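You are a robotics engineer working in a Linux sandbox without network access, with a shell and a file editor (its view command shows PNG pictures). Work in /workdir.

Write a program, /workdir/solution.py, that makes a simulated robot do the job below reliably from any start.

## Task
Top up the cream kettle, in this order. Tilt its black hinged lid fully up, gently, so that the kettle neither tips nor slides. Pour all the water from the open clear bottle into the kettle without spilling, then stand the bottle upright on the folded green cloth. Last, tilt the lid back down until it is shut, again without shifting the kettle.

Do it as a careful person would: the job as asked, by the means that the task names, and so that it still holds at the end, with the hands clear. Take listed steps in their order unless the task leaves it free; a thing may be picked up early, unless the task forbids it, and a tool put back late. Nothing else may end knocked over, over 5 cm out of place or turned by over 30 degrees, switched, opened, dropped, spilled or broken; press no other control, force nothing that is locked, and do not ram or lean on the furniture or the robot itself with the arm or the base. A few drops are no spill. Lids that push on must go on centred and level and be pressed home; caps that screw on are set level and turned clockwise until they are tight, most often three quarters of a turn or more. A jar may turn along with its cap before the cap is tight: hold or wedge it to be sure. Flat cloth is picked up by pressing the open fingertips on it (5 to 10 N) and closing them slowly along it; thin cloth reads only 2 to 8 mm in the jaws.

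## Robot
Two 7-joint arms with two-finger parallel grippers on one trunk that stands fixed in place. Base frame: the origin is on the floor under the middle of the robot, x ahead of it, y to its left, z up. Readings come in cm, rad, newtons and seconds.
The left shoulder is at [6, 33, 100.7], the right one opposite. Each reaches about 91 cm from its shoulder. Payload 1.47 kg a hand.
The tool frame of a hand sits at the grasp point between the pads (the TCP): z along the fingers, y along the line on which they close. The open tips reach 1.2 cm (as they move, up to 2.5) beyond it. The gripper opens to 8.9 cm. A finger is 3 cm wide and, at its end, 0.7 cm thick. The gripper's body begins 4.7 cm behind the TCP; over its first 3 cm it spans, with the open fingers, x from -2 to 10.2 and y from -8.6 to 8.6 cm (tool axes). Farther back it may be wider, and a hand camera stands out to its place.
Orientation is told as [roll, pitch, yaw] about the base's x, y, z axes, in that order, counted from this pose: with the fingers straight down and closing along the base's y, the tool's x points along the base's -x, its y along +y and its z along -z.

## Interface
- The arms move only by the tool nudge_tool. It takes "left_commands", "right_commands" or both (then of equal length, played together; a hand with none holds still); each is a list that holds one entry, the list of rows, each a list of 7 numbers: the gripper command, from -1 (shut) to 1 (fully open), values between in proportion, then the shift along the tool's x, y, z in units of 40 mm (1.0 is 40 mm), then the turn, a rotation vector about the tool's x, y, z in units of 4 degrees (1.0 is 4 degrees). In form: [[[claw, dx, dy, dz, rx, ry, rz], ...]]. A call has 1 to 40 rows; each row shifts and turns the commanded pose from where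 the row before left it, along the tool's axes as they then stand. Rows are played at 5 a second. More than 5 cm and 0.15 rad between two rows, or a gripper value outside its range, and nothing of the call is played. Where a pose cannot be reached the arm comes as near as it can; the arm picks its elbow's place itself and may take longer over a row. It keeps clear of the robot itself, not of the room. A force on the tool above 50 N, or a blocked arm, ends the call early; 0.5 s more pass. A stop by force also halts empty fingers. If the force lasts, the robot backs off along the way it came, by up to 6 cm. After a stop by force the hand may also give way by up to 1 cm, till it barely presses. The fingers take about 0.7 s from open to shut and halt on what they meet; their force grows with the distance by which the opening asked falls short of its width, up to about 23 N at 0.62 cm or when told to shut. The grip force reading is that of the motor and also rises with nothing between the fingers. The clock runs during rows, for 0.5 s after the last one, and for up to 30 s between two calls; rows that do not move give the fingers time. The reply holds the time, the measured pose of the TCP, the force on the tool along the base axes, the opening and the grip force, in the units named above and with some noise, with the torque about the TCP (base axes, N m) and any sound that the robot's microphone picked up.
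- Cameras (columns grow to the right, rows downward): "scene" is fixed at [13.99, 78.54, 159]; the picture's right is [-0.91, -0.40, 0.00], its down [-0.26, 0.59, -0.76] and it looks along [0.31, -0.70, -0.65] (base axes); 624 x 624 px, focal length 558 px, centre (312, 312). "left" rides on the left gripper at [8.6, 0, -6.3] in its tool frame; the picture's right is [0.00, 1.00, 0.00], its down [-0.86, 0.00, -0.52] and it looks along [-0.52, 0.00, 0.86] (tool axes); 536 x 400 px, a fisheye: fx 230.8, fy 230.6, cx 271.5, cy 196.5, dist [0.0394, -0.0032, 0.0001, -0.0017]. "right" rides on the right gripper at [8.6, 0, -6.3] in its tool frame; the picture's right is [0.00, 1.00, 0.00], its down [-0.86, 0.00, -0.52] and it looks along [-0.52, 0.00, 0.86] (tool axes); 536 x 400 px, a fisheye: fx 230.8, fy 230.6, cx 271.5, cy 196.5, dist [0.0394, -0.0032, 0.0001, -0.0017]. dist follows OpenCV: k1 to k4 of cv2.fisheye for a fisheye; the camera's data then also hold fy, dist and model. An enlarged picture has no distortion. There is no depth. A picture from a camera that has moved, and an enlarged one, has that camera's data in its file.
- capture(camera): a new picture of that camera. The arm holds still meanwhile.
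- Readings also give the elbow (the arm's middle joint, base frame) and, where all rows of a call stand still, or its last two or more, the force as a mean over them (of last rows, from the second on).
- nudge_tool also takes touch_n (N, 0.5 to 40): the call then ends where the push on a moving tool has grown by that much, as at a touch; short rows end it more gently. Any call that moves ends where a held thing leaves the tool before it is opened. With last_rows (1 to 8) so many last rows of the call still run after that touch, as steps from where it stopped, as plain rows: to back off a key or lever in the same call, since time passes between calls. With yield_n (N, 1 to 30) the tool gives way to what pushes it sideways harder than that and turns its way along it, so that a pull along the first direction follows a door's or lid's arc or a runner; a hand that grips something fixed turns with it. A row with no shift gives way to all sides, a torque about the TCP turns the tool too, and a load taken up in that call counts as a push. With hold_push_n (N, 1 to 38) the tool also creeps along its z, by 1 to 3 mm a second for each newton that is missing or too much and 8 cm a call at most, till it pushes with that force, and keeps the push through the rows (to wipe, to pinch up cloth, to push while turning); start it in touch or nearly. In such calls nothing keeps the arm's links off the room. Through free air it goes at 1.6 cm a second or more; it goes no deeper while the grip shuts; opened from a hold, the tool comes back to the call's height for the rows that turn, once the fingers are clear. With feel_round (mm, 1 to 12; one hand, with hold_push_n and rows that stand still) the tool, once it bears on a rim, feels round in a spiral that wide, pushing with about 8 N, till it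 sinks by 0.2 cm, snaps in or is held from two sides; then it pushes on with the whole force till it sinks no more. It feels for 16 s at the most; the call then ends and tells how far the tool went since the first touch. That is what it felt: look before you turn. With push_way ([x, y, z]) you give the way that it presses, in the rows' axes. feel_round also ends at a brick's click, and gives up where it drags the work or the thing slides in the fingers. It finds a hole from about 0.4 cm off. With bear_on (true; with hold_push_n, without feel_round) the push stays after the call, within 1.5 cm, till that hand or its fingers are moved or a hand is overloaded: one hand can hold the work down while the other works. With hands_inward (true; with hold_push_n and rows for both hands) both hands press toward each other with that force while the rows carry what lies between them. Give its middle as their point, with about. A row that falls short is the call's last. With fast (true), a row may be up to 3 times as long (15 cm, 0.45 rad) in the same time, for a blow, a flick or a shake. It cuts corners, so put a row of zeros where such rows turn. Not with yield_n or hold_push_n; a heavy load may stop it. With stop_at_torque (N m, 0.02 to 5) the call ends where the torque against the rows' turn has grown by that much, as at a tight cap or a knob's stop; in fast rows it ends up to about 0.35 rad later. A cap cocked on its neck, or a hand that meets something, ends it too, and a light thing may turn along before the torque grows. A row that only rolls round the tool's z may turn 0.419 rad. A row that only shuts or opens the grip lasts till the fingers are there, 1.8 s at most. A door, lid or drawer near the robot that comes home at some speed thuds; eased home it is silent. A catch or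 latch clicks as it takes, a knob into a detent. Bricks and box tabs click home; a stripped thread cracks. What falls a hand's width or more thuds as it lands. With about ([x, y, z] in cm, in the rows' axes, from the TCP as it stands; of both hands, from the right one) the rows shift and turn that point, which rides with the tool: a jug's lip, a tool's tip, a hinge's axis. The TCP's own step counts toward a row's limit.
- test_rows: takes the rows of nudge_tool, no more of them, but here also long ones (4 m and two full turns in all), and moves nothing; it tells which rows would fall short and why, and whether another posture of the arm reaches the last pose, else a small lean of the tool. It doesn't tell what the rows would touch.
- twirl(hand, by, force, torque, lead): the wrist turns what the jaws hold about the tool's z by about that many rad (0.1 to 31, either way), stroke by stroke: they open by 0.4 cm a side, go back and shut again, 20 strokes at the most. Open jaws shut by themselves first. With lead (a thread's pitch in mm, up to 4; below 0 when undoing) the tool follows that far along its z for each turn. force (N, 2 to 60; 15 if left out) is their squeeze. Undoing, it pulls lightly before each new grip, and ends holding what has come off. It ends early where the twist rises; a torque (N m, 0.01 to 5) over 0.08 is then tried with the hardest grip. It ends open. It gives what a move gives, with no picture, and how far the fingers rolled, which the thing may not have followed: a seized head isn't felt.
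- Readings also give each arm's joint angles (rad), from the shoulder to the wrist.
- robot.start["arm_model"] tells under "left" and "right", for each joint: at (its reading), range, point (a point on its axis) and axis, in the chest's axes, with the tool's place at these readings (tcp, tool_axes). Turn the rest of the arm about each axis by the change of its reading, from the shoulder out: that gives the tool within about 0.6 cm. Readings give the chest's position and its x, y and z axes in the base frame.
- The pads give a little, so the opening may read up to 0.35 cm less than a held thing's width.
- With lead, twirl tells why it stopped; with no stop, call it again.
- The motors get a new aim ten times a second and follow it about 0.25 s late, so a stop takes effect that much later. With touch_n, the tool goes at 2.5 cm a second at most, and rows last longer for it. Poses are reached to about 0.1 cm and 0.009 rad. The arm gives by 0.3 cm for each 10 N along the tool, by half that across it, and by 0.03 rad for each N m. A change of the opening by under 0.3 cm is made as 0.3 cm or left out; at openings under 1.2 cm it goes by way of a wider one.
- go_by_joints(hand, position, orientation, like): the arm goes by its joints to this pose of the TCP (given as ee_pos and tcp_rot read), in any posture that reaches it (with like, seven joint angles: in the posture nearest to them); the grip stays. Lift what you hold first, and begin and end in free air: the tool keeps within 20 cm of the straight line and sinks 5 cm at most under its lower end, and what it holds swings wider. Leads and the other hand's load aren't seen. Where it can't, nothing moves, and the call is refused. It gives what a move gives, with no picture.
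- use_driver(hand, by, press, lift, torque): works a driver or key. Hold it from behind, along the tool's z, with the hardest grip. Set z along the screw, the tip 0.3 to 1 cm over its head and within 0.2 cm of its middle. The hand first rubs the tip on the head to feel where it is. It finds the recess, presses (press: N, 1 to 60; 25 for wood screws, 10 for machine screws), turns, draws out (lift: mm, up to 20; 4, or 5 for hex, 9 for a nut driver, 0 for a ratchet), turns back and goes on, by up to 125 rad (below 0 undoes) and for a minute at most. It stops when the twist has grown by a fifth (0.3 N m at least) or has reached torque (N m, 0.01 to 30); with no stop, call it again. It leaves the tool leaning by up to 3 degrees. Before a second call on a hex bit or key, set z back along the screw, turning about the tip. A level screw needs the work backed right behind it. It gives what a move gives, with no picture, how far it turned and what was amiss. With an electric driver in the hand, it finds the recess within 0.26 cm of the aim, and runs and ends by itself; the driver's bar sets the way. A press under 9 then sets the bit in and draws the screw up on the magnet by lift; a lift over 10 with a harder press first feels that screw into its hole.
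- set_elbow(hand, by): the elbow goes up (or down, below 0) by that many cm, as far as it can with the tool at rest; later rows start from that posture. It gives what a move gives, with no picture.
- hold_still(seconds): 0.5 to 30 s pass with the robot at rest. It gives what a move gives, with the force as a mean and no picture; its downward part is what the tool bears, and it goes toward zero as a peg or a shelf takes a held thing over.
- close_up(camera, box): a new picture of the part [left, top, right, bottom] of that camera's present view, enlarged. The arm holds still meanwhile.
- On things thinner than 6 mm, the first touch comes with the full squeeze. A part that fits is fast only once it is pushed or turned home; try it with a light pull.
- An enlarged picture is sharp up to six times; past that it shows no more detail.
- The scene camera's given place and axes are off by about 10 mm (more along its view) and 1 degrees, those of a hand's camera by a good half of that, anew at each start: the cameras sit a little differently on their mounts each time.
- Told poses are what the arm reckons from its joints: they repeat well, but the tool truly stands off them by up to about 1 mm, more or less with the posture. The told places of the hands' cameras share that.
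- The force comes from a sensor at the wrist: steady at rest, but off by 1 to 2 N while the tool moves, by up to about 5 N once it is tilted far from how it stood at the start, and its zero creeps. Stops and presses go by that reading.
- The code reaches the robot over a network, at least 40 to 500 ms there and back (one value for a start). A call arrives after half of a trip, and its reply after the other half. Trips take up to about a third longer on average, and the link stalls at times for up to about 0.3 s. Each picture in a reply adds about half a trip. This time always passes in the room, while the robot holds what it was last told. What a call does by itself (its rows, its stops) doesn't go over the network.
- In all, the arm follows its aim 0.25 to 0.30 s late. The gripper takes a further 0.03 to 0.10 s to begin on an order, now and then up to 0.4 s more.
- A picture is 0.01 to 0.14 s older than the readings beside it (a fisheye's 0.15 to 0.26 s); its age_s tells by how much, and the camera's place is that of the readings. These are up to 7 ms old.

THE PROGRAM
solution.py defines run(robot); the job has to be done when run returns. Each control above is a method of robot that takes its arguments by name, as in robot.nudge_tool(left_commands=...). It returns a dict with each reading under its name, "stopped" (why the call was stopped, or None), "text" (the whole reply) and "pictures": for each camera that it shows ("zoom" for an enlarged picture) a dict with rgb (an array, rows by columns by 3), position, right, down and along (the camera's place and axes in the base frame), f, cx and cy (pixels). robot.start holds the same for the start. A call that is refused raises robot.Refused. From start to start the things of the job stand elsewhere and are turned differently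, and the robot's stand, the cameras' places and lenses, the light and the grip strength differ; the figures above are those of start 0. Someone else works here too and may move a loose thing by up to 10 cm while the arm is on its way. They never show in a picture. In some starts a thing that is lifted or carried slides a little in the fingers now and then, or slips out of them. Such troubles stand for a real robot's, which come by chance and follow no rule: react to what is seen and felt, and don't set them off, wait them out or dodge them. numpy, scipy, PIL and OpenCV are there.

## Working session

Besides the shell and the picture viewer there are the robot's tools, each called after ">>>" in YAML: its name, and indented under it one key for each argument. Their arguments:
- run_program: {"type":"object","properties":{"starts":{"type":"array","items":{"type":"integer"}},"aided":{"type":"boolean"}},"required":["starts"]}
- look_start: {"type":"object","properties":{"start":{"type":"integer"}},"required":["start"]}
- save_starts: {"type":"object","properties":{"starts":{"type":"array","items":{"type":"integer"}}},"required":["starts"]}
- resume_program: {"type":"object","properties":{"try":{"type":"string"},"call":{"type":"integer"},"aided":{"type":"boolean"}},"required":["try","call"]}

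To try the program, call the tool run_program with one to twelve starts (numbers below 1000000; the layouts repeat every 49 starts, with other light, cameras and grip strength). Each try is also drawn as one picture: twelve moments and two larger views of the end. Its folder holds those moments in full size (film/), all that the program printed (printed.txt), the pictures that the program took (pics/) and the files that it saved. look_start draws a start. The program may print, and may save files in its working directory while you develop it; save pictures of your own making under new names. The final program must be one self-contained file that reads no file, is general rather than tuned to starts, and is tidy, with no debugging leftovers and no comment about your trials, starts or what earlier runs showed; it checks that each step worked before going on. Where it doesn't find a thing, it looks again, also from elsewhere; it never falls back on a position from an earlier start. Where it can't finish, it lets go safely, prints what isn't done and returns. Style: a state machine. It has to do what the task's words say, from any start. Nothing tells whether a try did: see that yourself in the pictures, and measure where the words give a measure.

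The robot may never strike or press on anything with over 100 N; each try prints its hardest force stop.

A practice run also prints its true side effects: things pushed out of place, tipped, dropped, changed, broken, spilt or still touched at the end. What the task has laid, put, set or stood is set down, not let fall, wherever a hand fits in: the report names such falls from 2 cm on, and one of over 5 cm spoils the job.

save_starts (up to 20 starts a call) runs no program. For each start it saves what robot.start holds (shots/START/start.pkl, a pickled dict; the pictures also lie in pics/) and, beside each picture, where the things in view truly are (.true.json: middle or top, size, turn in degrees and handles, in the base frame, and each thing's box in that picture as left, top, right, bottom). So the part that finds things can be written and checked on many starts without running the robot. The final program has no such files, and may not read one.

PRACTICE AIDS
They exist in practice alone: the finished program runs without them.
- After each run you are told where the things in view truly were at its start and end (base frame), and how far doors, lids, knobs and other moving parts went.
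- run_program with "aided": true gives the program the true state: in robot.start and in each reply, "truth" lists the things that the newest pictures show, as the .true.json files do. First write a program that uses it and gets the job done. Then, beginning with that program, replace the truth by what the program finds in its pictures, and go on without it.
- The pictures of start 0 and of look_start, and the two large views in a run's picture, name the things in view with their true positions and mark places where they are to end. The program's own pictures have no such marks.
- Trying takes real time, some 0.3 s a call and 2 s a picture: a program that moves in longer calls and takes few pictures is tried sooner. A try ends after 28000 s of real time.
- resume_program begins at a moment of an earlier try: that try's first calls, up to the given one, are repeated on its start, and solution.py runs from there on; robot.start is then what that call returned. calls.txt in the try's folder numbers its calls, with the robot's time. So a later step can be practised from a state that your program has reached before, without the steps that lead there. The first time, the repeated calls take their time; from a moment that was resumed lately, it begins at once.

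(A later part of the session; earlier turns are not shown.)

```bash
cd /workdir && cat mont.py && sed -n 1,400p solution.py
```

```text
import sys, cv2, numpy as np
def mont(files,out,cols=4,scale=1.0,labels=None):
    ims=[cv2.imread(f) if isinstance(f,str) else f for f in files]
    ims=[cv2.resize(i,None,fx=scale,fy=scale,interpolation=cv2.INTER_AREA if scale<1 else cv2.INTER_CUBIC) for i in ims]
    h=max(i.shape[0] for i in ims);w=max(i.shape[1] for i in ims)
    rows=(len(ims)+cols-1)//cols
    M=np.zeros((rows*h,cols*w,3),np.uint8)
    for n,i in enumerate(ims):
        if labels: i=i.copy(); cv2.putText(i,str(labels[n]),(5,20),0,0.6,(0,255,255),2)
        M[n//cols*h:n//cols*h+i.shape[0],n%cols*w:n%cols*w+i.shape[1]]=i
    cv2.imwrite(out,M)
"""Tops up the cream kettle: lid up, the bottle's water in, the bottle onto the green cloth, lid down.

The things are found by fitting their shapes to the pictures of all three cameras. Every move is rehearsed on a model
of the arm before it is made. The class Job, at the end, is the state machine; between its steps it looks at the bench
and goes on with whatever it sees is left to do.
"""

from collections import Counter
from dataclasses import dataclass, field, replace
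from enum import Enum
from functools import cached_property
from itertools import combinations, product

import cv2
import numpy as np
from scipy import ndimage
from scipy.optimize import least_squares
from scipy.spatial.transform import Rotation

# ------------------------------------------------------------------------------------------------
# Sizes (cm, rad, N)
# ------------------------------------------------------------------------------------------------

HANDS = ("left", "right")
BENCH = 76.0
BENCH_FRONT = 37.0
AIRWAY = 108.5
UP = np.array([0.0, 0.0, 1.0])
TOOL_DOWN = np.diag([-1.0, 1.0, -1.0])
JAW_SPAN = 8.9
LEVER = 30.0
ROWS_IN_A_CALL = 25
NATURAL = np.array([0.0, 0.3, 0.0, 1.5, 0.0, 0.8, 0.0])

# The kettle's frame sits on its axis at the height of the hinge; x points to the handle, y along the hinge.
HINGE_HEIGHT = 19.87
HINGE = np.array([6.22, 0.0, 0.0])
KNOB = np.array([-1.22, 0.0, 2.36])
KNOB_RADIUS = 1.25
LID_RADIUS = 6.0
LID_CHORD = -4.25
LID_OPEN = np.radians(82.0)
LID_IS_UP = np.radians(78.0)
LID_FALLS = np.radians(72.0)
LID_IS_SHUT = np.radians(5.0)

BOTTLE_HEIGHT = 21.3
BOTTLE_RADIUS = 3.2
MOUTH_RADIUS = 1.1
RING_HEIGHT = 19.53
RING_RADIUS = 1.5
LABEL_WHITE = (8.1, 9.1, 10.1)
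LABEL_GREEN = (5.7, 6.05, 6.4, 6.8)
BOTTLE_BALLS = np.array([(2.5, 3.7), (6.0, 3.5), (9.5, 3.5), (12.5, 3.3), (15.5, 2.3), (18.2, 1.7), (20.2, 1.7)])
CLOTH_THICKNESS = 2.0
CLOTH_SIDE = 16.4

# Balls round the right arm when it points straight up: link, place from the shoulder, radius.
ARM_BALLS = np.array([
    (0, 0, 0, -14, 6.5), (0, 0, 0, 0, 6), (1, 0, 8, 0, 6), (1, 0, 8, 9, 6), (1, 0, 0, 14, 6), (2, 0, 0, 22, 6),
    (2, 5.3, 0, 29.3, 6), (3, 5.3, -9, 29.3, 5.5), (3, -1, -9, 37, 5.5), (3, -2.5, 0, 39, 5.5), (3, -2.5, 0, 46, 5),
    (4, -2.5, -4, 53, 5), (4, -2.5, -7, 58, 4), (4, -2.5, -6, 63.5, 4.5), (5, -2.5, 2, 63.5, 4.8),
    (5, -10.1, 0, 63.5, 4.8), (5, -10.1, 0, 69, 4.5)])
UPPER_ARM, WRIST = slice(0, 10), slice(12, 17)
FINGER_BALLS = 8


# ------------------------------------------------------------------------------------------------
# Geometry; every function takes stacks of its arguments as well
# ------------------------------------------------------------------------------------------------

def norm(v):
    return np.sqrt(np.sum(np.square(v), axis=-1))


def unit(v):
    return v / np.maximum(norm(v), 1e-12)[..., None]


def heading(angle):
    return np.stack([np.cos(angle), np.sin(angle), np.zeros_like(angle)], -1)


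def bearing(v):
    return np.arctan2(v[..., 1], v[..., 0])


def cross_matrix(v):
    return np.cross(np.eye(3), np.asarray(v, float)[..., None, :])


def turn(axis, angle):
    k, angle = cross_matrix(axis), np.asarray(angle, float)[..., None, None]
    return np.eye(3) + np.sin(angle) * k + (1 - np.cos(angle)) * (k @ k)


def turn_by(vector):
    return turn(unit(vector), norm(vector))


def turn_vector(rot):
    v = np.stack([rot[..., i, j] - rot[..., j, i] for i, j in ((2, 1), (0, 2), (1, 0))], -1)
    return unit(v) * np.arctan2(norm(v), np.trace(rot, axis1=-2, axis2=-1) - 1)[..., None]


def pose(rot=np.eye(3), place=(0.0, 0.0, 0.0)):
    place = np.asarray(place, float)
    out = np.zeros(np.broadcast_shapes(rot.shape[:-2], place.shape[:-1]) + (4, 4))
    out[..., :3, :3], out[..., :3, 3], out[..., 3, 3] = rot, place, 1.0
    return out


def rot_of(p):
    return p[..., :3, :3]


def place_of(p):
    return p[..., :3, 3]


def transposed(rot):
    return np.swapaxes(rot, -1, -2)


def rotated(rot, v):
    return (rot @ np.asarray(v, float)[..., None])[..., 0]


def carried(p, point):
    return rotated(rot_of(p), point) + place_of(p)


def inverse(p):
    back = transposed(rot_of(p))
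    return pose(back, -rotated(back, place_of(p)))


def shifted(p, by):
    return pose(rot_of(p), place_of(p) + by)


def distance(a, b):
    """How far apart two poses are, a turn counted by what it moves at 10 cm."""
    return norm(place_of(a) - place_of(b)) + 10 * norm(turn_vector(rot_of(inverse(a) @ b)))


def blend(a, b, share):
    swing = turn_vector(rot_of(b) @ transposed(rot_of(a)))
    return pose(turn_by(swing * share) @ rot_of(a), place_of(a) + (place_of(b) - place_of(a)) * share)


def between(a, b, steps):
    """The poses that lead straight from a to b in so many steps, b included."""
    return [blend(a, b, share) for share in np.arange(1, steps + 1) / steps]


def hand_balls(opening):
    """Balls round the gripper in the tool frame; the first FINGER_BALLS of them are the fingers."""
    half = opening / 2
    tip = np.interp(opening, [2.4, 6.4, 8.9], [2.45, 1.95, 1.2])
    knee, back = np.interp(opening, [2.4, 8.9], [5.1, 7.4]), np.interp(opening, [2.4, 8.9], [-4.9, -7.2])
    pairs = [(0.7, half + 0.5, tip - 0.8, 1.05), (-0.7, half + 0.5, tip - 0.8, 1.05), (0, half + 0.6, tip - 2.8, 1.6),
             (0, half + 1.0, tip - 5.0, 1.6), (0, knee, back, 1.6), (0, 2.6, -7.6, 3.1), (0, 1.2, -12, 4.0)]
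    single = [(0, 0, -16, 4.4), (-4.3, 0, -11, 2.6), (6, 0, -11, 1.4), (9.5, 0, -8.5, 2.0)]
    return np.array([(x, side * y, z, r) for x, y, z, r in pairs for side in (1, -1)] + single)


def bottle_balls(bottle):
    return carried(bottle[..., None, :, :], np.outer(BOTTLE_BALLS[:, 0], UP)), BOTTLE_BALLS[:, 1]


def joined(groups):
    """Several groups of balls as one."""
    return tuple(np.concatenate(part) for part in zip(*groups))


class Arm:
    """Kinematics of one arm, from the robot's own description of it.

    It also keeps the postures that the robot would not take, and those from which it would not go on as planned."""

    def __init__(self, hand, start):
        model, chest = start["arm_model"][hand], np.array(start["chest position"])
        self.hand, self.shunned, self.dead_ends = hand, [], []
        self.side = 1.0 if hand == "left" else -1.0
        self.at = np.array(model["at"])
        self.low, self.high = np.array(model["range"]).T
        self.points = np.array(model["point"]) + chest
        self.axes = unit(np.array(model["axis"]))
        self.tool = pose(Rotation.from_matrix(np.array(model["tool_axes"]).T).as_matrix(), model["tcp"] + chest)
        self.shoulder = self.points[0]
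        k = cross_matrix(self.axes)
        self.sines = pose(k, -rotated(k, self.points)) - pose(np.zeros((3, 3)))
        self.cosines = self.sines @ self.sines
        self.ball_links = ARM_BALLS[:, 0].astype(int)
        upright = self.links(np.zeros(7))[self.ball_links]
        self.ball_places = carried(inverse(upright), self.shoulder + ARM_BALLS[:, 1:4] * [1, -self.side, 1])

    def links(self, q):
        angle = (q - self.at)[..., None, None]
        out = np.eye(4) + np.sin(angle) * self.sines + (1 - np.cos(angle)) * self.cosines
        for i in range(1, 7):
            out[..., i, :, :] = out[..., i - 1, :, :] @ out[..., i, :, :]
        return out

    def tool_pose(self, q):
        return self.links(q)[..., 6, :, :] @ self.tool

    def rates(self, links):
        """How each joint shifts the tool, in units of LEVER, and how it turns it."""
        axes, tcp = rotated(rot_of(links), self.axes), place_of(links[..., 6:, :, :] @ self.tool)
        return np.concatenate([np.cross(axes, tcp - carried(links, self.points)) / LEVER, axes], -1)

    def agility(self, q):
        """How readily the tool goes in its hardest direction; 0 in a singular posture."""
        rates = self.rates(self.links(q))
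        return np.sqrt(np.abs(np.linalg.eigvalsh(transposed(rates) @ rates)[..., 0]))

    def solve(self, q, goal, rounds):
        """Least joint motion from q toward the goal, as the robot does it; gives the joints and the miss in cm."""
        for left in range(rounds, -1, -1):
            links = self.links(q)
            tool = links[..., 6, :, :] @ self.tool
            error = np.concatenate([(place_of(goal) - place_of(tool)) / LEVER,
                                    turn_vector(rot_of(goal) @ transposed(rot_of(tool)))], -1)
            miss = norm(error)
            if left == 0 or np.all(miss < 2e-4):
                return q, miss * LEVER
            rates = self.rates(links)
            error *= np.minimum(1, 0.6 / np.maximum(miss, 1e-9))[..., None]
            damping = (2e-4 + 0.03 * np.minimum(miss, 0.6) ** 2)[..., None, None] * np.eye(6)
            step = (rates @ np.linalg.solve(transposed(rates) @ rates + damping, error[..., None]))[..., 0]
            q = np.clip(q + step, self.low, self.high)

    def seeds(self, count, rng):
        """Varied postures, elbow up and facing the bench, from which to solve for poses."""
        q = rng.normal(NATURAL, [0.4, 0.3, 0.7, 0.3, 1.2, 0.8, 1.5], (count, 7))
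        return np.clip(q, self.low + 0.2, self.high - 0.2)

    def balls(self, q, opening):
        """Middles and radii of the balls round the arm and round the hand, and the tool's pose."""
        links, hand = self.links(q), hand_balls(opening)
        tool = links[..., 6, :, :] @ self.tool
        return ((carried(links[..., self.ball_links, :, :], self.ball_places), ARM_BALLS[:, 4]),
                (carried(tool[..., None, :, :], hand[:, :3]), hand[:, 3]), tool)


def lid_swing(angle):
    """The lid's pose in the kettle's frame."""
    rot = turn([0.0, 1.0, 0.0], angle)
    return pose(rot, HINGE - rotated(rot, HINGE))


def outside(*overhangs):
    """Distance from a block, given how far the point is beyond each pair of its faces."""
    over = np.stack(overhangs, -1)
    return norm(np.maximum(over, 0)) + np.minimum(over.max(-1), 0)


def ball_gap(a, b):
    return (norm(a[0][..., :, None, :] - b[0][..., None, :, :]) - a[1][:, None] - b[1]).min((-1, -2))


def lowest(balls):
    """The height of the lowest ball among those that reach out over the bench."""
    points, radii = balls
    return (points[..., 2] - radii + 3.0 * np.maximum(BENCH_FRONT - points[..., 0] - radii, 0)).min(-1)


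@dataclass
class Scene:
    """What is known of the bench: the kettle's pose, the lid's angle, the standing bottle's foot,
    the cloth's top and, if the bottle has fallen, its pose with x pointing down.

    For planning it also holds the balls round the idle arm and the share of the margins that may be given up."""
    kettle: np.ndarray = None
    lid: float = 0.0
    bottle: np.ndarray = None
    cloth: np.ndarray = None
    fallen: np.ndarray = None
    idle_arm: tuple = None
    leeway: float = 0.0

    def body_gap(self, points):
        p = carried(inverse(self.kettle), points)
        x, y, z = p[..., 0], p[..., 1], p[..., 2]
        body = outside(np.hypot(x, y) - np.clip(6.1 - 0.095 * z, 6.1, 7.8), z + 0.25)
        spout = outside(np.hypot(x + 6.0, y) - 1.9, np.abs(z + 1.6) - 1.4)
        handle = outside(np.abs(x - 10.0) - 4.2, np.abs(y) - 1.3, z + 0.4)
        switch = norm(p - [5.5, -9.5, -17.5]) - 3.0
        return np.minimum.reduce([body, spout, handle, switch])

    def lid_gap(self, points, angle):
        p = carried(inverse(self.kettle @ lid_swing(angle)), points)
        plate = outside(np.maximum(np.hypot(p[..., 0], p[..., 1]) - LID_RADIUS, LID_CHORD - p[..., 0]),
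                        np.abs(p[..., 2] - 0.35) - 0.65)
        return np.minimum(plate, norm(p - KNOB) - 1.5)

    def bottle_gap(self, points):
        p = points - self.bottle
        radius = np.interp(p[..., 2], [12.8, 17.0], [BOTTLE_RADIUS, 1.6])
        return outside(norm(p[..., :2]) - radius, p[..., 2] - BOTTLE_HEIGHT)

    def gap(self, balls, lid=None):
        """Each ball's distance from the kettle, its lid and the standing bottle."""
        points, radii = balls
        gaps = [np.full(points.shape[:-1], 99.0)]
        if self.kettle is not None:
            gaps += [self.body_gap(points), self.lid_gap(points, self.lid if lid is None else lid)]
        if self.bottle is not None:
            gaps.append(self.bottle_gap(points))
        return np.minimum.reduce(gaps) - radii


def slack(arm, q, scene, opening, lid=None, held=None, at_knob=False, floor=BENCH + 2.5):
    """How comfortable postures are: below 0 they may not be used, 1 is all that can be wished for.

    held is the bottle's pose in the tool frame; floor is the height that hand and forearm keep above."""
    limb, hand, tool = arm.balls(q, opening)
    hand_gap = scene.gap(hand, lid)
    if at_knob:
        hand_gap = hand_gap[..., FINGER_BALLS:]
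    upper, wrist = [(limb[0][..., part, :], limb[1][part]) for part in (UPPER_ARM, WRIST)]
    mast = (np.array([(0.0, 0.0, z) for z in range(80, 170, 10)]), np.full(9, 7.0))
    outer = (np.concatenate([limb[0][..., 6:, :], hand[0][..., 8:, :]], -2), np.concatenate([limb[1][6:], hand[1][8:]]))
    elbow_flung_out = np.minimum(q[..., 1] - 0.7, -1.0 - q[..., 0])
    slacks = [
        np.maximum(1.0 - 2.0 * elbow_flung_out, 0.3),
        (np.minimum(q - arm.low, arm.high - q).min(-1) - 0.08) / 0.3,
        (q[..., 1] + 1.0) / 0.3, (q[..., 3] - 0.6) / 0.35, (2.85 - q[..., 3]) / 0.3, (2.65 - q[..., 5]) / 0.3,
        (hand_gap.min(-1) - 0.8) / 2.0,
        (scene.gap(limb, lid).min(-1) - 2.0) / 4.0,
        (lowest(hand) - floor) / 2.0, (lowest(limb) - floor) / 3.0,
        (ball_gap(hand, upper) - 4.0) / 5.0, (ball_gap(wrist, upper) - 1.0) / 3.0, (ball_gap(outer, mast) - 3.0) / 5.0]
    slacks += [(norm(q - posture) - 0.6) / 0.5 for posture in arm.shunned]
    if scene.idle_arm is not None:
        slacks.append((ball_gap(outer, scene.idle_arm) - 5.0) / 6.0)
    if held is not None:
        bottle = bottle_balls(tool @ held)
        slacks += [(scene.gap(bottle, lid).min(-1) - 0.8) / 1.5, (ball_gap(bottle, limb) - 2.0) / 4.0]
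    return np.minimum(np.minimum.reduce(slacks) + scene.leeway, 1.0)


# ------------------------------------------------------------------------------------------------
# Planning: a way is a dict of the free choices in a move, with the postures that belong to them
# ------------------------------------------------------------------------------------------------

class Ways:
    """Many ways to do one thing, rehearsed side by side; each is scored by its tightest moment."""

    def __init__(self, arm, values):
        self.arm, self.values = arm, values

    def __getitem__(self, name):
        return self.values[name]

    def __setitem__(self, name, value):
        self.values[name] = value

    def keep(self, which):
        self.values = {name: value[which] for name, value in self.values.items()}

    def begin(self, goals):
        self["q"], miss = self.arm.solve(self["first"], goals, 14)
        self["first"], self["score"] = self["q"], np.ones(len(miss))
        self.keep(np.all([miss < 0.1, *(norm(self["q"] - posture) > 0.5 for posture in self.arm.dead_ends)], 0))

    def follow(self, goals, scene, opening, **situation):
        """Goes through the goals, each a stack with one pose for each way, and drops the hopeless ways."""
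        for goal in goals if len(self["q"]) else []:
            before = self.arm.tool_pose(self["q"])
            stride = norm(place_of(goal) - place_of(before)) / 25 + norm(turn_vector(rot_of(inverse(before) @ goal)))
            q, miss = self.arm.solve(self["q"], goal, 4)
            haste = np.abs(q - self["q"]).max(-1) / (stride + 0.03)
            self["q"] = q
            self["score"] = np.minimum.reduce([self["score"], 1.2 - 10 * miss, (5.0 - haste) / 2.5,
                                               0.3 + 3.5 * self.arm.agility(q),
                                               slack(self.arm, q, scene, opening, **situation)])
        self.keep(self["score"] > -1.5)


def search(arm, spans, rehearse, rng, count, rounds, near=None):
    """Breeds ways whose values lie within spans and gives the best, or None.

    rehearse(ways) begins and follows them and gives the liking for each; near is a posture to stay close to."""
    ways = Ways(arm, {name: rng.uniform(*span, count) for name, span in spans.items()})
    ways["first"] = arm.seeds(count, rng)
    if near is not None:
        ways["first"][::2] = near + rng.normal(0, 0.3, ways["first"][::2].shape)
    for age in range(rounds):
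        if age:
            ways.keep(np.repeat(np.arange(len(ways["q"])), 8))
            change = 0.1 * 0.75 ** age * (np.arange(len(ways["q"])) % 8 > 0)
            for name, (low, high) in spans.items():
                ways[name] = np.clip(ways[name] + rng.normal(0, change * min(high - low, 2.5)), low, high)
            ways["first"] = ways["first"] + rng.normal(0, 2.5, ways["first"].shape) * change[:, None]
        liking = rehearse(ways)
        strain = norm(ways["first"][:, 2:] - NATURAL[2:]) if near is None else 2 * norm(ways["first"] - near)
        ways["merit"] = ways["score"] + liking - 0.05 * strain
        ways.keep(np.argsort(-ways["merit"] - 10 * (ways["score"] >= 0))[:30])
```

```bash
cd /workdir && sed -n 400,900p solution.py
```

```text
        ways.keep(np.argsort(-ways["merit"] - 10 * (ways["score"] >= 0))[:30])
        if not len(ways["q"]):
            return None
    best = {name: value[0] for name, value in ways.values.items()}
    return dict(best, hand=arm.hand) if best["score"] >= 0 else None


def best_of(ways, enough=0.75):
    """The first way that is comfortable enough, else the best of them all, else None."""
    best = None
    for way in filter(None, ways):
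        if way["score"] >= enough and (best is None or way["merit"] > best["merit"]):
            return way
        best = max(way, best or way, key=lambda w: w["merit"])
    return best


def hovering(arm, tool, draw=0.15):
    """The pose above this one that has the hand up in the airway, drawn to the shoulder by a share of its rise."""
    balls = hand_balls(JAW_SPAN)
    low = (carried(tool[..., None, :, :], balls[:, :3])[..., 2] - balls[:, 3]).min(-1)
    rise = np.maximum(AIRWAY + 2.5 - low, 1.0)
    outward = heading(bearing(place_of(tool) - arm.shoulder))
    return shifted(tool, rise[..., None] * (UP - np.asarray(draw)[..., None] * outward))


def plan_posture(arm, goal, scene, rng, near=None):
    """A way whose first posture has the empty hand at goal, up in the airway."""
    def rehearse(ways):
        ways.begin(goal)
        ways.follow([goal], scene, JAW_SPAN, floor=AIRWAY)
        return 0.0

    return search(arm, {}, rehearse, rng, 150, 2, near)


def righted(tool, held):
    """The tool's nearest pose at which the held bottle is upright."""
    axis = (tool @ held)[..., :3, 2]
    return pose(turn(unit(np.cross(axis, UP)), np.arccos(np.clip(axis[..., 2], -1, 1))) @ rot_of(tool), place_of(tool))


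def plan_route(arm, start, goal, scene, rng, held=None):
    """Postures that lead through the airway from start to goal, with an upright bottle kept so; or None."""
    def ease_of(q):
        return slack(arm, q, scene, JAW_SPAN, held=held, floor=AIRWAY if held is None else AIRWAY - 6.0)

    ends = [min(0.0, ease_of(q)) - 0.1 for q in (start, goal)]
    allowed = np.interp(np.arange(1, 25), [0, 5, 19, 24], [ends[0], 0.0, 0.0, ends[1]])[:, None]
    farthest = max(60.0, *(place_of(arm.tool_pose(q))[0] + 3.0 for q in (start, goal)))
    steps = np.linspace(0, 1, 9)[1:, None, None]
    for count, spread in ((1, 0.0), (60, 0.15), (150, 0.3), (300, 0.6), (400, 1.0)):
        stray = (rng.normal([0, -0.6, 0, 0, 0, 0, 0], 1, (count, 7)) + rng.normal(0, 0.5, (2, count, 7))) * spread
        vias = np.clip(start + (goal - start) * np.array([1 / 3, 2 / 3])[:, None, None] + stray, arm.low, arm.high)
        stops = [np.tile(start, (count, 1)), *vias, np.tile(goal, (count, 1))]
        path = np.concatenate([a + (b - a) * steps for a, b in zip(stops, stops[1:])])
        miss = np.zeros(path.shape[:2])
        if held is not None and (arm.tool_pose(start) @ held)[2, 2] > 0.5:
            path[:-1], miss[:-1] = arm.solve(path[:-1], righted(arm.tool_pose(path[:-1]), held), 6)
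        hops = norm(np.diff(path, axis=0, prepend=stops[0][None]))
        ease = (ease_of(path) - allowed).min(0)
        usable = (ease >= 0) & (miss.max(0) < 1) & (hops.max(0) < 0.5)
        usable &= place_of(arm.tool_pose(path))[..., 0].max(0) <= farthest
        if usable.any():
            return path[:, np.argmax(np.where(usable, np.minimum(ease, 0.5) - 0.2 * hops.sum(0), -np.inf))]
    return None


# ------------------------------------------------------------------------------------------------
# Planning the lid's swing
# ------------------------------------------------------------------------------------------------

KNOB_JAWS = 5.0
KNOB_APPROACH = 6.0


def knob_pose(kettle, angle, way, back=0.0):
    """The tool's pose when the pads pinch the knob with their corners, which keeps them clear of the lid.

    The way's spin turns the line of the pads away from the hinge's direction and its lean tilts the fingers
    about that line. Its slip is how far the knob turns between the pads while the lid swings."""
    lean = way["lean"] + way["slip"] * angle / LID_OPEN
    rot = turn(UP, way["spin"]) @ TOOL_DOWN @ turn([0.0, 1.0, 0.0], lean)
    corner = np.clip(2 * way["lean"] + way["slip"], -0.6, 0.6)
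    knob_in_tool = np.multiply.outer(corner, [-1.0, 0.0, 0.0]) + [0.0, 0.0, 1.65 + back]
    return kettle @ lid_swing(angle) @ pose(rot, KNOB - rotated(rot, knob_in_tool))


def plan_lid(arm, scene, rng, slip):
    """A way to carry the knob between the shut and the open lid, with so much slip at the most."""
    def rehearse(ways):
        def at(angle, back=0.0):
            return knob_pose(scene.kettle, angle, ways, back)

        def leave(angle, name):
            ways["on knob"] = ways["q"]
            ways.follow([at(angle, KNOB_APPROACH / 2)], scene, KNOB_JAWS, lid=angle, at_knob=True)
            off = at(angle, KNOB_APPROACH)
            ways.follow([off] + between(off, hovering(arm, off), 2), scene, KNOB_JAWS, lid=angle)
            ways[name], ways["q"] = ways["q"], ways["on knob"]

        ways.begin(at(LID_OPEN))
        ways.keep((ways["lean"] > -1.2) & (ways["lean"] + ways["slip"] > -1.2) & (ways["lean"] + ways["slip"] < 1.66))
        ways.follow([at(LID_OPEN)], scene, KNOB_JAWS, lid=LID_OPEN, at_knob=True)
        leave(LID_OPEN, "open")
        for angle in np.linspace(LID_OPEN, 0, 8)[1:]:
            ways.follow([at(angle)], scene, 2 * KNOB_RADIUS, lid=angle, at_knob=True)
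        leave(0.0, "shut")
        return -0.3 * np.abs(ways["slip"]) - 0.15 * np.abs(ways["lean"] - 0.4) - 0.05 * np.abs(np.sin(ways["spin"]))

    return search(arm, {"spin": (-3.5, 3.5), "lean": (-1.2, 1.45), "slip": (-slip, slip)}, rehearse, rng, 2000, 4)


# ------------------------------------------------------------------------------------------------
# Planning with the bottle
# ------------------------------------------------------------------------------------------------

GRIP_JAWS = 6.4
BOTTLE_APPROACH = 9.0
CARRYING_HEIGHT = BENCH + 28.0
# How far the fingers point down (degrees) and how high up they take the bottle, the most liked first.
GRIPS = ((15.0, 9.3), (20.0, 7.5), (5.0, 8.5), (3.0, 7.3), (10.0, 6.5), (25.0, 6.0))
HIGHEST_GRIP = 11.0
FULL_TILT = np.radians(120.0)
VEERS = ((-2.0, 0.0), (0.0, 2.0))
# Tilt in degrees; how far the lip stands short of the kettle's axis; how high it stands over the hinge.
POUR_CURVE = np.array([(0, 11.0, 29.5), (20, 6.5, 22.0), (35, 4.0, 17.0), (45, 3.0, 13.5), (60, 2.5, 9.0),
                       (75, 2.2, 6.0), (90, 1.8, 4.2), (110, 1.2, 3.6), (130, 0.6, 3.6)])


def bottle_grip(pitch, height, short=0.6):
    """The tool's pose in the bottle's frame: fingers along x, pitched down and short of the axis, the camera on top."""
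    level = np.array([[0.0, 0.0, 1.0], [0.0, -1.0, 0.0], [1.0, 0.0, 0.0]])
    return pose(turn([0.0, 1.0, 0.0], np.radians(pitch)) @ level, [-short, 0.0, height])


def upright(foot, way, back=0.0):
    """The frame of a bottle that stands at foot, or so far back from it toward the hand."""
    return pose(turn(UP, way["facing"]), foot - back * heading(way["facing"]))


def aloft(foot, way):
    return upright(np.append(foot[:2], CARRYING_HEIGHT), way)


def pouring(kettle, way, tilt):
    """The bottle's frame at this tilt, with its lip on the curve that leads over the kettle's opening.

    The way's veer is the angle between the fingers and the tilt; a wary way keeps the lip farther from the lid."""
    short, high = (np.interp(np.degrees(tilt), POUR_CURVE[:, 0], POUR_CURVE[:, i]) for i in (1, 2))
    toward, wary = heading(way["facing"] + way["veer"]), np.asarray(way["wary"])[..., None]
    tip = turn(np.cross(UP, toward), tilt)
    lip = place_of(kettle) - (short + wary) * toward + (high + 3.0 * wary) * UP - (0.5 + wary) * kettle[:3, 0]
    return pose(tip @ turn(UP, way["facing"]), lip - rotated(tip, BOTTLE_HEIGHT * UP + MOUTH_RADIUS * toward))


def facings(arm, place, spread):
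    middle = bearing(place - arm.shoulder)
    return middle - spread, middle + spread


def plan_stand(arm, foot, grip, scene, rng, near=None):
    """A way to stand the held bottle on foot and leave it there; backward, it is a way to take it."""
    def rehearse(ways):
        ways.begin(aloft(foot, ways) @ grip)
        frames = [aloft(foot, ways)] + between(aloft(foot, ways), upright(foot, ways), 4)
        ways.follow([frame @ grip for frame in frames], replace(scene, bottle=None), GRIP_JAWS, held=inverse(grip))
        ways.follow([upright(foot, ways, back) @ grip for back in (0.0, 4.5)], replace(scene, bottle=None), JAW_SPAN)
        off = upright(foot, ways, BOTTLE_APPROACH) @ grip
        ways.follow([off] + between(off, hovering(arm, off), 4), replace(scene, bottle=foot), JAW_SPAN)
        ways["hover"] = ways["q"]
        return -0.15 * ways["facing"] ** 2

    return search(arm, {"facing": facings(arm, foot, 1.5)}, rehearse, rng, 400, 3, near)


def plan_pour(arm, grip, scene, rng, veers, near=None):
    """A way to empty the held bottle into the open kettle."""
    scene = replace(scene, bottle=None)

    def rehearse(ways):
        ways.begin(pouring(scene.kettle, ways, FULL_TILT) @ grip)
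        for tilt in np.linspace(FULL_TILT, 0, 11):
            ways.follow([pouring(scene.kettle, ways, tilt) @ grip], scene, GRIP_JAWS, held=inverse(grip))
        ways["ready"] = ways["q"]
        return -0.15 * np.abs(np.abs(ways["veer"]) - np.pi / 2) - 0.15 * ways["wary"]

    spans = {"facing": facings(arm, place_of(scene.kettle), 2.0), "veer": veers, "wary": (0.0, 1.0)}
    way = search(arm, spans, rehearse, rng, 1200, 5, near)
    return way and dict(way, kettle=scene.kettle, grip=grip)


def can_carry(arm, start, goal, grip, scene, rng):
    return plan_route(arm, start, goal, replace(scene, bottle=None), rng, inverse(grip)) is not None


def plan_take_and_pour(arm, grip, veers, scene, rng):
    """A way to take the bottle that leads on to a way to pour; its "pour" is that one."""
    pour = plan_pour(arm, grip, scene, rng, veers)
    take = pour and plan_stand(arm, scene.bottle, grip, scene, rng, near=pour["ready"])
    if not take or not can_carry(arm, take["first"], pour["ready"], grip, scene, rng):
        return None
    score = min(take["score"], pour["score"])
    return dict(take, grip=grip, pour=pour, score=score, merit=pour["merit"] - pour["score"] + score)


def plan_shift(arm, grip, scene, rng):
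    """A way to take the bottle that leads on to standing it on the cloth."""
    stand = plan_stand(arm, scene.cloth, grip, scene, rng)
    take = stand and plan_stand(arm, scene.bottle, grip, scene, rng, near=stand["first"])
    if not take or not can_carry(arm, take["first"], stand["first"], grip, scene, rng):
        return None
    return dict(take, grip=grip, score=min(take["score"], stand["score"]), merit=min(take["merit"], stand["merit"]))


# ------------------------------------------------------------------------------------------------
# Planning with a bottle that has slipped out of the fingers and lies on the bench
# ------------------------------------------------------------------------------------------------

# Grips from which it can be stood up, and grips that reach farther but only serve to fetch it nearer.
PICKING_GRIPS = ((15.0, 9.3, 1.0), (0.0, 9.3, 1.0), (25.0, 7.0, 1.0), (-10.0, 11.0, 1.0), (40.0, 11.5, 1.0))
FETCHING_GRIPS = ((-20.0, 6.5, 1.2), (-35.0, 5.0, 1.2), (-45.0, 4.0, 1.2), (-5.0, 5.0, 1.4))


def lying(ring, yaw):
    """The pose of a bottle that lies with its ring there and its mouth pointing that way."""
    along = heading(yaw)
    down = np.broadcast_to(-UP, along.shape)
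    return pose(np.stack([down, np.cross(along, down), along], -1), ring - RING_HEIGHT * along)


def leaning(berth, way, back=0.0):
    """The frame of a lying bottle, turned about its axis by the way's lean; or so far back toward the hand."""
    return berth @ pose(turn(UP, way["lean"]), -back * heading(way["lean"]))


def plan_lay(arm, berth, grip, scene, rng):
    """A way to lay the held bottle in the pose berth and leave it there; backward, it is a way to pick it up."""
    def rehearse(ways):
        ways.begin(leaning(berth, ways) @ grip)
        ways.follow([leaning(berth, ways) @ grip], scene, JAW_SPAN, floor=BENCH - 0.2)
        off = leaning(berth, ways, BOTTLE_APPROACH) @ grip
        ways.follow([off] + between(off, hovering(arm, off, ways["draw"]), 4), scene, JAW_SPAN, held=inverse(grip))
        ways["hover"] = ways["q"]
        return -0.5 * np.abs(ways["lean"]) - 0.2 * ways["draw"]

    way = search(arm, {"lean": (-0.7, 0.7), "draw": (0.0, 0.9)}, rehearse, rng, 400, 3)
    return way and dict(way, berth=berth, grip=grip)


def plan_pick(arm, grip, foot, scene, rng):
    """A way to pick the fallen bottle up that leads on to standing it on foot."""
    pick = plan_lay(arm, scene.fallen, grip, scene, rng)
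    stand = pick and plan_stand(arm, foot, grip, scene, rng, near=pick["hover"])
    if not stand or not can_carry(arm, pick["hover"], stand["first"], grip, scene, rng):
        return None
    return dict(pick, score=min(pick["score"], stand["score"]))


# ------------------------------------------------------------------------------------------------
# Moving and feeling
# ------------------------------------------------------------------------------------------------

class Trouble(Exception):
    """A step has not gone as it should."""


def other(hand):
    return HANDS[1 - HANDS.index(hand)]


def paced(start, goals, stride, swing):
    """Evenly timed poses from start through the goals, with a soft start and a soft end."""
    corners = [start, *goals]
    efforts = [max(norm(place_of(b) - place_of(a)) / stride, norm(turn_vector(rot_of(inverse(a) @ b))) / swing, 1e-6)
               for a, b in zip(corners, corners[1:])]
    marks = np.concatenate([[0.0], np.cumsum(efforts)])
    count = int(np.ceil(marks[-1])) + (3 if marks[-1] > 1 else 0)
    speeds = np.minimum(np.minimum(np.arange(1, count + 1), np.arange(count, 0, -1)), 4.0)
    out = []
    for at in np.interp(np.cumsum(speeds) / speeds.sum() * marks[-1], marks, np.arange(len(marks))):
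        leg = min(int(at), len(goals) - 1)
        out.append(blend(corners[leg], corners[leg + 1], at - leg))
    return out


@dataclass
class Hold:
    """The bottle in a hand: the tool's pose in its frame, the way to pour it and whether it is on that way."""
    hand: str
    grip: np.ndarray
    pour: dict = None
    tipped: bool = False


class Body:
    """The two arms, moved by poses instead of rows, and their hold on the bottle."""

    def __init__(self, robot):
        self.robot = robot
        self.readings = dict(robot.start)
        self.arms = {hand: Arm(hand, robot.start) for hand in HANDS}
        self.claws = dict.fromkeys(HANDS, 1.0)
        self.hold = None

    def read(self, hand, name):
        return np.array(self.readings[f"{hand}_{name}"], float)

    def joints(self, hand):
        return self.read(hand, "joint angles")

    def opening(self, hand):
        return float(self.read(hand, "opening"))

    def tool(self, hand):
        return pose(Rotation.from_euler("xyz", self.read(hand, "tcp_rot")).as_matrix() @ TOOL_DOWN,
                    self.read(hand, "ee_pos"))

    def free_hands(self):
        return [hand for hand in HANDS if not self.hold or self.hold.hand != hand]

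    def held_bottle(self):
        return self.tool(self.hold.hand) @ inverse(self.hold.grip)

    def bottle_tilt(self):
        return np.arccos(np.clip(self.held_bottle()[2, 2], -1, 1))

    def has_lost_bottle(self):
        return self.opening(self.hold.hand) < GRIP_JAWS - 1.5

    def balls(self, hand):
        """Balls round the arm, the hand and what it holds."""
        limb, palm, _ = self.arms[hand].balls(self.joints(hand), self.opening(hand))
        return joined([limb, palm] if hand in self.free_hands() else [limb, palm, bottle_balls(self.held_bottle())])

    def note(self, reply):
        """Keeps the reply's readings; tells whether the call ran to its end."""
        self.readings.update(reply)
        return not reply["stopped"]

    def rest(self, seconds):
        self.note(self.robot.hold_still(seconds=seconds))

    def force(self, hand, seconds=1.5):
        """The mean force on the resting tool."""
        self.rest(seconds)
        return self.read(hand, "mean force")

    def commands(self, hand, start, poses):
        """The rows that lead from start through the poses."""
        steps = [inverse(a) @ b for a, b in zip([start, *poses], poses)]
        rows = [np.append(place_of(step), np.degrees(turn_vector(rot_of(step)))) / 4.0 for step in steps]
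        return {f"{hand}_commands": [[[self.claws[hand], *row.tolist()] for row in rows]]}

    def confirm(self, way, poses):
        """Has the robot confirm that it can go through the way's poses from where it stands."""
        hand = way["hand"]
        if "fall short" in self.robot.test_rows(**self.commands(hand, self.tool(hand), poses))["text"]:
            self.arms[hand].dead_ends.append(way["first"])
            raise Trouble(f"the {hand} arm would not get all the way")

    def play(self, hand, start, poses, **options):
        """Plays one row for each pose; tells whether nothing stopped them. A call that breaks off is taken up again."""
        breaks = 0
        while poses:
            batch = poses[:ROWS_IN_A_CALL]
            try:
                if not self.note(self.robot.nudge_tool(**self.commands(hand, start, batch), **options)):
                    return False
                start, poses = batch[-1], poses[len(batch):]
            except self.robot.Refused as refusal:
                breaks += 1
                self.rest(1.0)
                if breaks > 2:
                    raise Trouble(f"the {hand} hand's move was refused: {refusal}") from refusal
                start = self.tool(hand)
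                poses = poses[int(np.argmin([distance(start, p) for p in batch])):]
        return True

    def glide(self, hand, goals, stride=2.5, swing=0.09, within=1.0, **options):
        """Goes through the goals on straight lines, so many cm and rad in a row."""
        start = self.tool(hand)
        if not self.play(hand, start, paced(start, goals, stride, swing), **options):
            raise Trouble(f"the {hand} hand was stopped: {self.readings['stopped']}")
        if distance(self.tool(hand), goals[-1]) > within:
            raise Trouble(f"the {hand} hand fell short of its aim")

    def jaws(self, hand, opening, rows=1):
        """Sets the jaws, in so many rows; gives the opening they come to."""
        claws = np.linspace(self.claws[hand], 2 * opening / JAW_SPAN - 1, rows + 1)[1:].tolist()
        self.claws[hand] = claws[-1]
        self.note(self.robot.nudge_tool(**{f"{hand}_commands": [[[claw] + [0.0] * 6 for claw in claws + claws[-1:]]]}))
        return self.opening(hand)

    def hop(self, hand, q):
        """Goes by the joints to a posture; tells whether the robot took the order."""
        tool = self.arms[hand].tool_pose(q)
        angles = Rotation.from_matrix(rot_of(tool) @ TOOL_DOWN).as_euler("xyz")
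        try:
            reply = self.robot.go_by_joints(hand=hand, position=place_of(tool).tolist(), orientation=angles.tolist(),
                                            like=q.tolist())
        except self.robot.Refused:
            self.rest(0.5)
            return False
        if not self.note(reply):
            raise Trouble(f"the {hand} arm was stopped: {reply['stopped']}")
        if np.abs(self.joints(hand) - q).max() > 0.9:
            self.arms[hand].shunned.append(q)
            raise Trouble(f"the {hand} arm has taken another posture than it was to")
        return True

    def follow_route(self, hand, route):
        """Goes along the postures in hops so short that the robot has no other way to choose."""
        at, stride = -1, 0.45
        while at < len(route) - 1:
            ahead = at + 1
            while ahead + 1 < len(route) and np.abs(route[ahead + 1] - self.joints(hand)).max() < stride:
                ahead += 1
            if self.hop(hand, route[ahead]):
                at = ahead
            elif ahead > at + 1:
                stride /= 2
            else:
                self.glide(hand, [self.arms[hand].tool_pose(route[ahead])])
                at = ahead


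GIVE = 0.014


class ForceZero:
    """The force sensor's zero, which shifts as the tool tilts: a weight that isn't there, and an offset in the tool."""

    def __init__(self, body, hand):
        self.body, self.hand, self.samples = body, hand, []

    def terms(self):
        return np.hstack([np.eye(3), rot_of(self.body.tool(self.hand))])

    def sample(self):
        """Notes the force on the free tool."""
        self.samples.append((self.body.force(self.hand), self.terms()))

    def push(self):
        """The force that something put on the tool at the end of the last call."""
        forces, terms = (np.concatenate(part) for part in zip(*self.samples))
        zero = np.linalg.solve(terms.T @ terms + np.diag([0.3, 0.3, 0.003, 0.01, 0.01, 0.003]), terms.T @ forces)
        return self.body.read(self.hand, "contact_force") - self.terms() @ zero


# ------------------------------------------------------------------------------------------------
# Pictures
# ------------------------------------------------------------------------------------------------

CAMERAS = ("left", "right", "scene")
FISHEYE_REACH = 1.1


def level_grid(near, far, step, height):
    """Points at one height over the whole width of the bench."""
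    return np.stack(np.broadcast_arrays(np.arange(near, far, step)[:, None], np.arange(-70.0, 70.0, step), height), -1)


def best_places(scores, grid, count, apart):
    """The grid's points with the highest scores, no two of them near each other."""
    places, scores = [], scores.copy()
    for _ in range(count):
        places.append(grid[np.unravel_index(scores.argmax(), scores.shape)])
        scores[norm(grid - places[-1]) < apart] = -np.inf
    return places


def camera_pose(picture):
    axes = np.column_stack([picture["right"], picture["down"], picture["along"]])
    return pose(Rotation.from_matrix(axes).as_matrix(), picture["position"])


@dataclass
class View:
    """One picture with its camera. The camera sits on a carrier; its mount's error is a pose in the carrier's frame."""
    camera: str
    picture: dict
    carrier: np.ndarray
    arms: tuple
    error: np.ndarray = field(default_factory=pose)

    @property
    def pose(self):
        return self.carrier @ self.error @ inverse(self.carrier) @ camera_pose(self.picture)

    @property
    def eye(self):
        return place_of(self.pose)

    @cached_property
    def smooth(self):
        return cv2.GaussianBlur(self.picture["rgb"].astype(np.float32), (0, 0), 0.8)

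    def project(self, points):
        p, lens = carried(inverse(self.pose), points), self.picture
        radius = np.maximum(norm(p[..., :2]), 1e-9)
```

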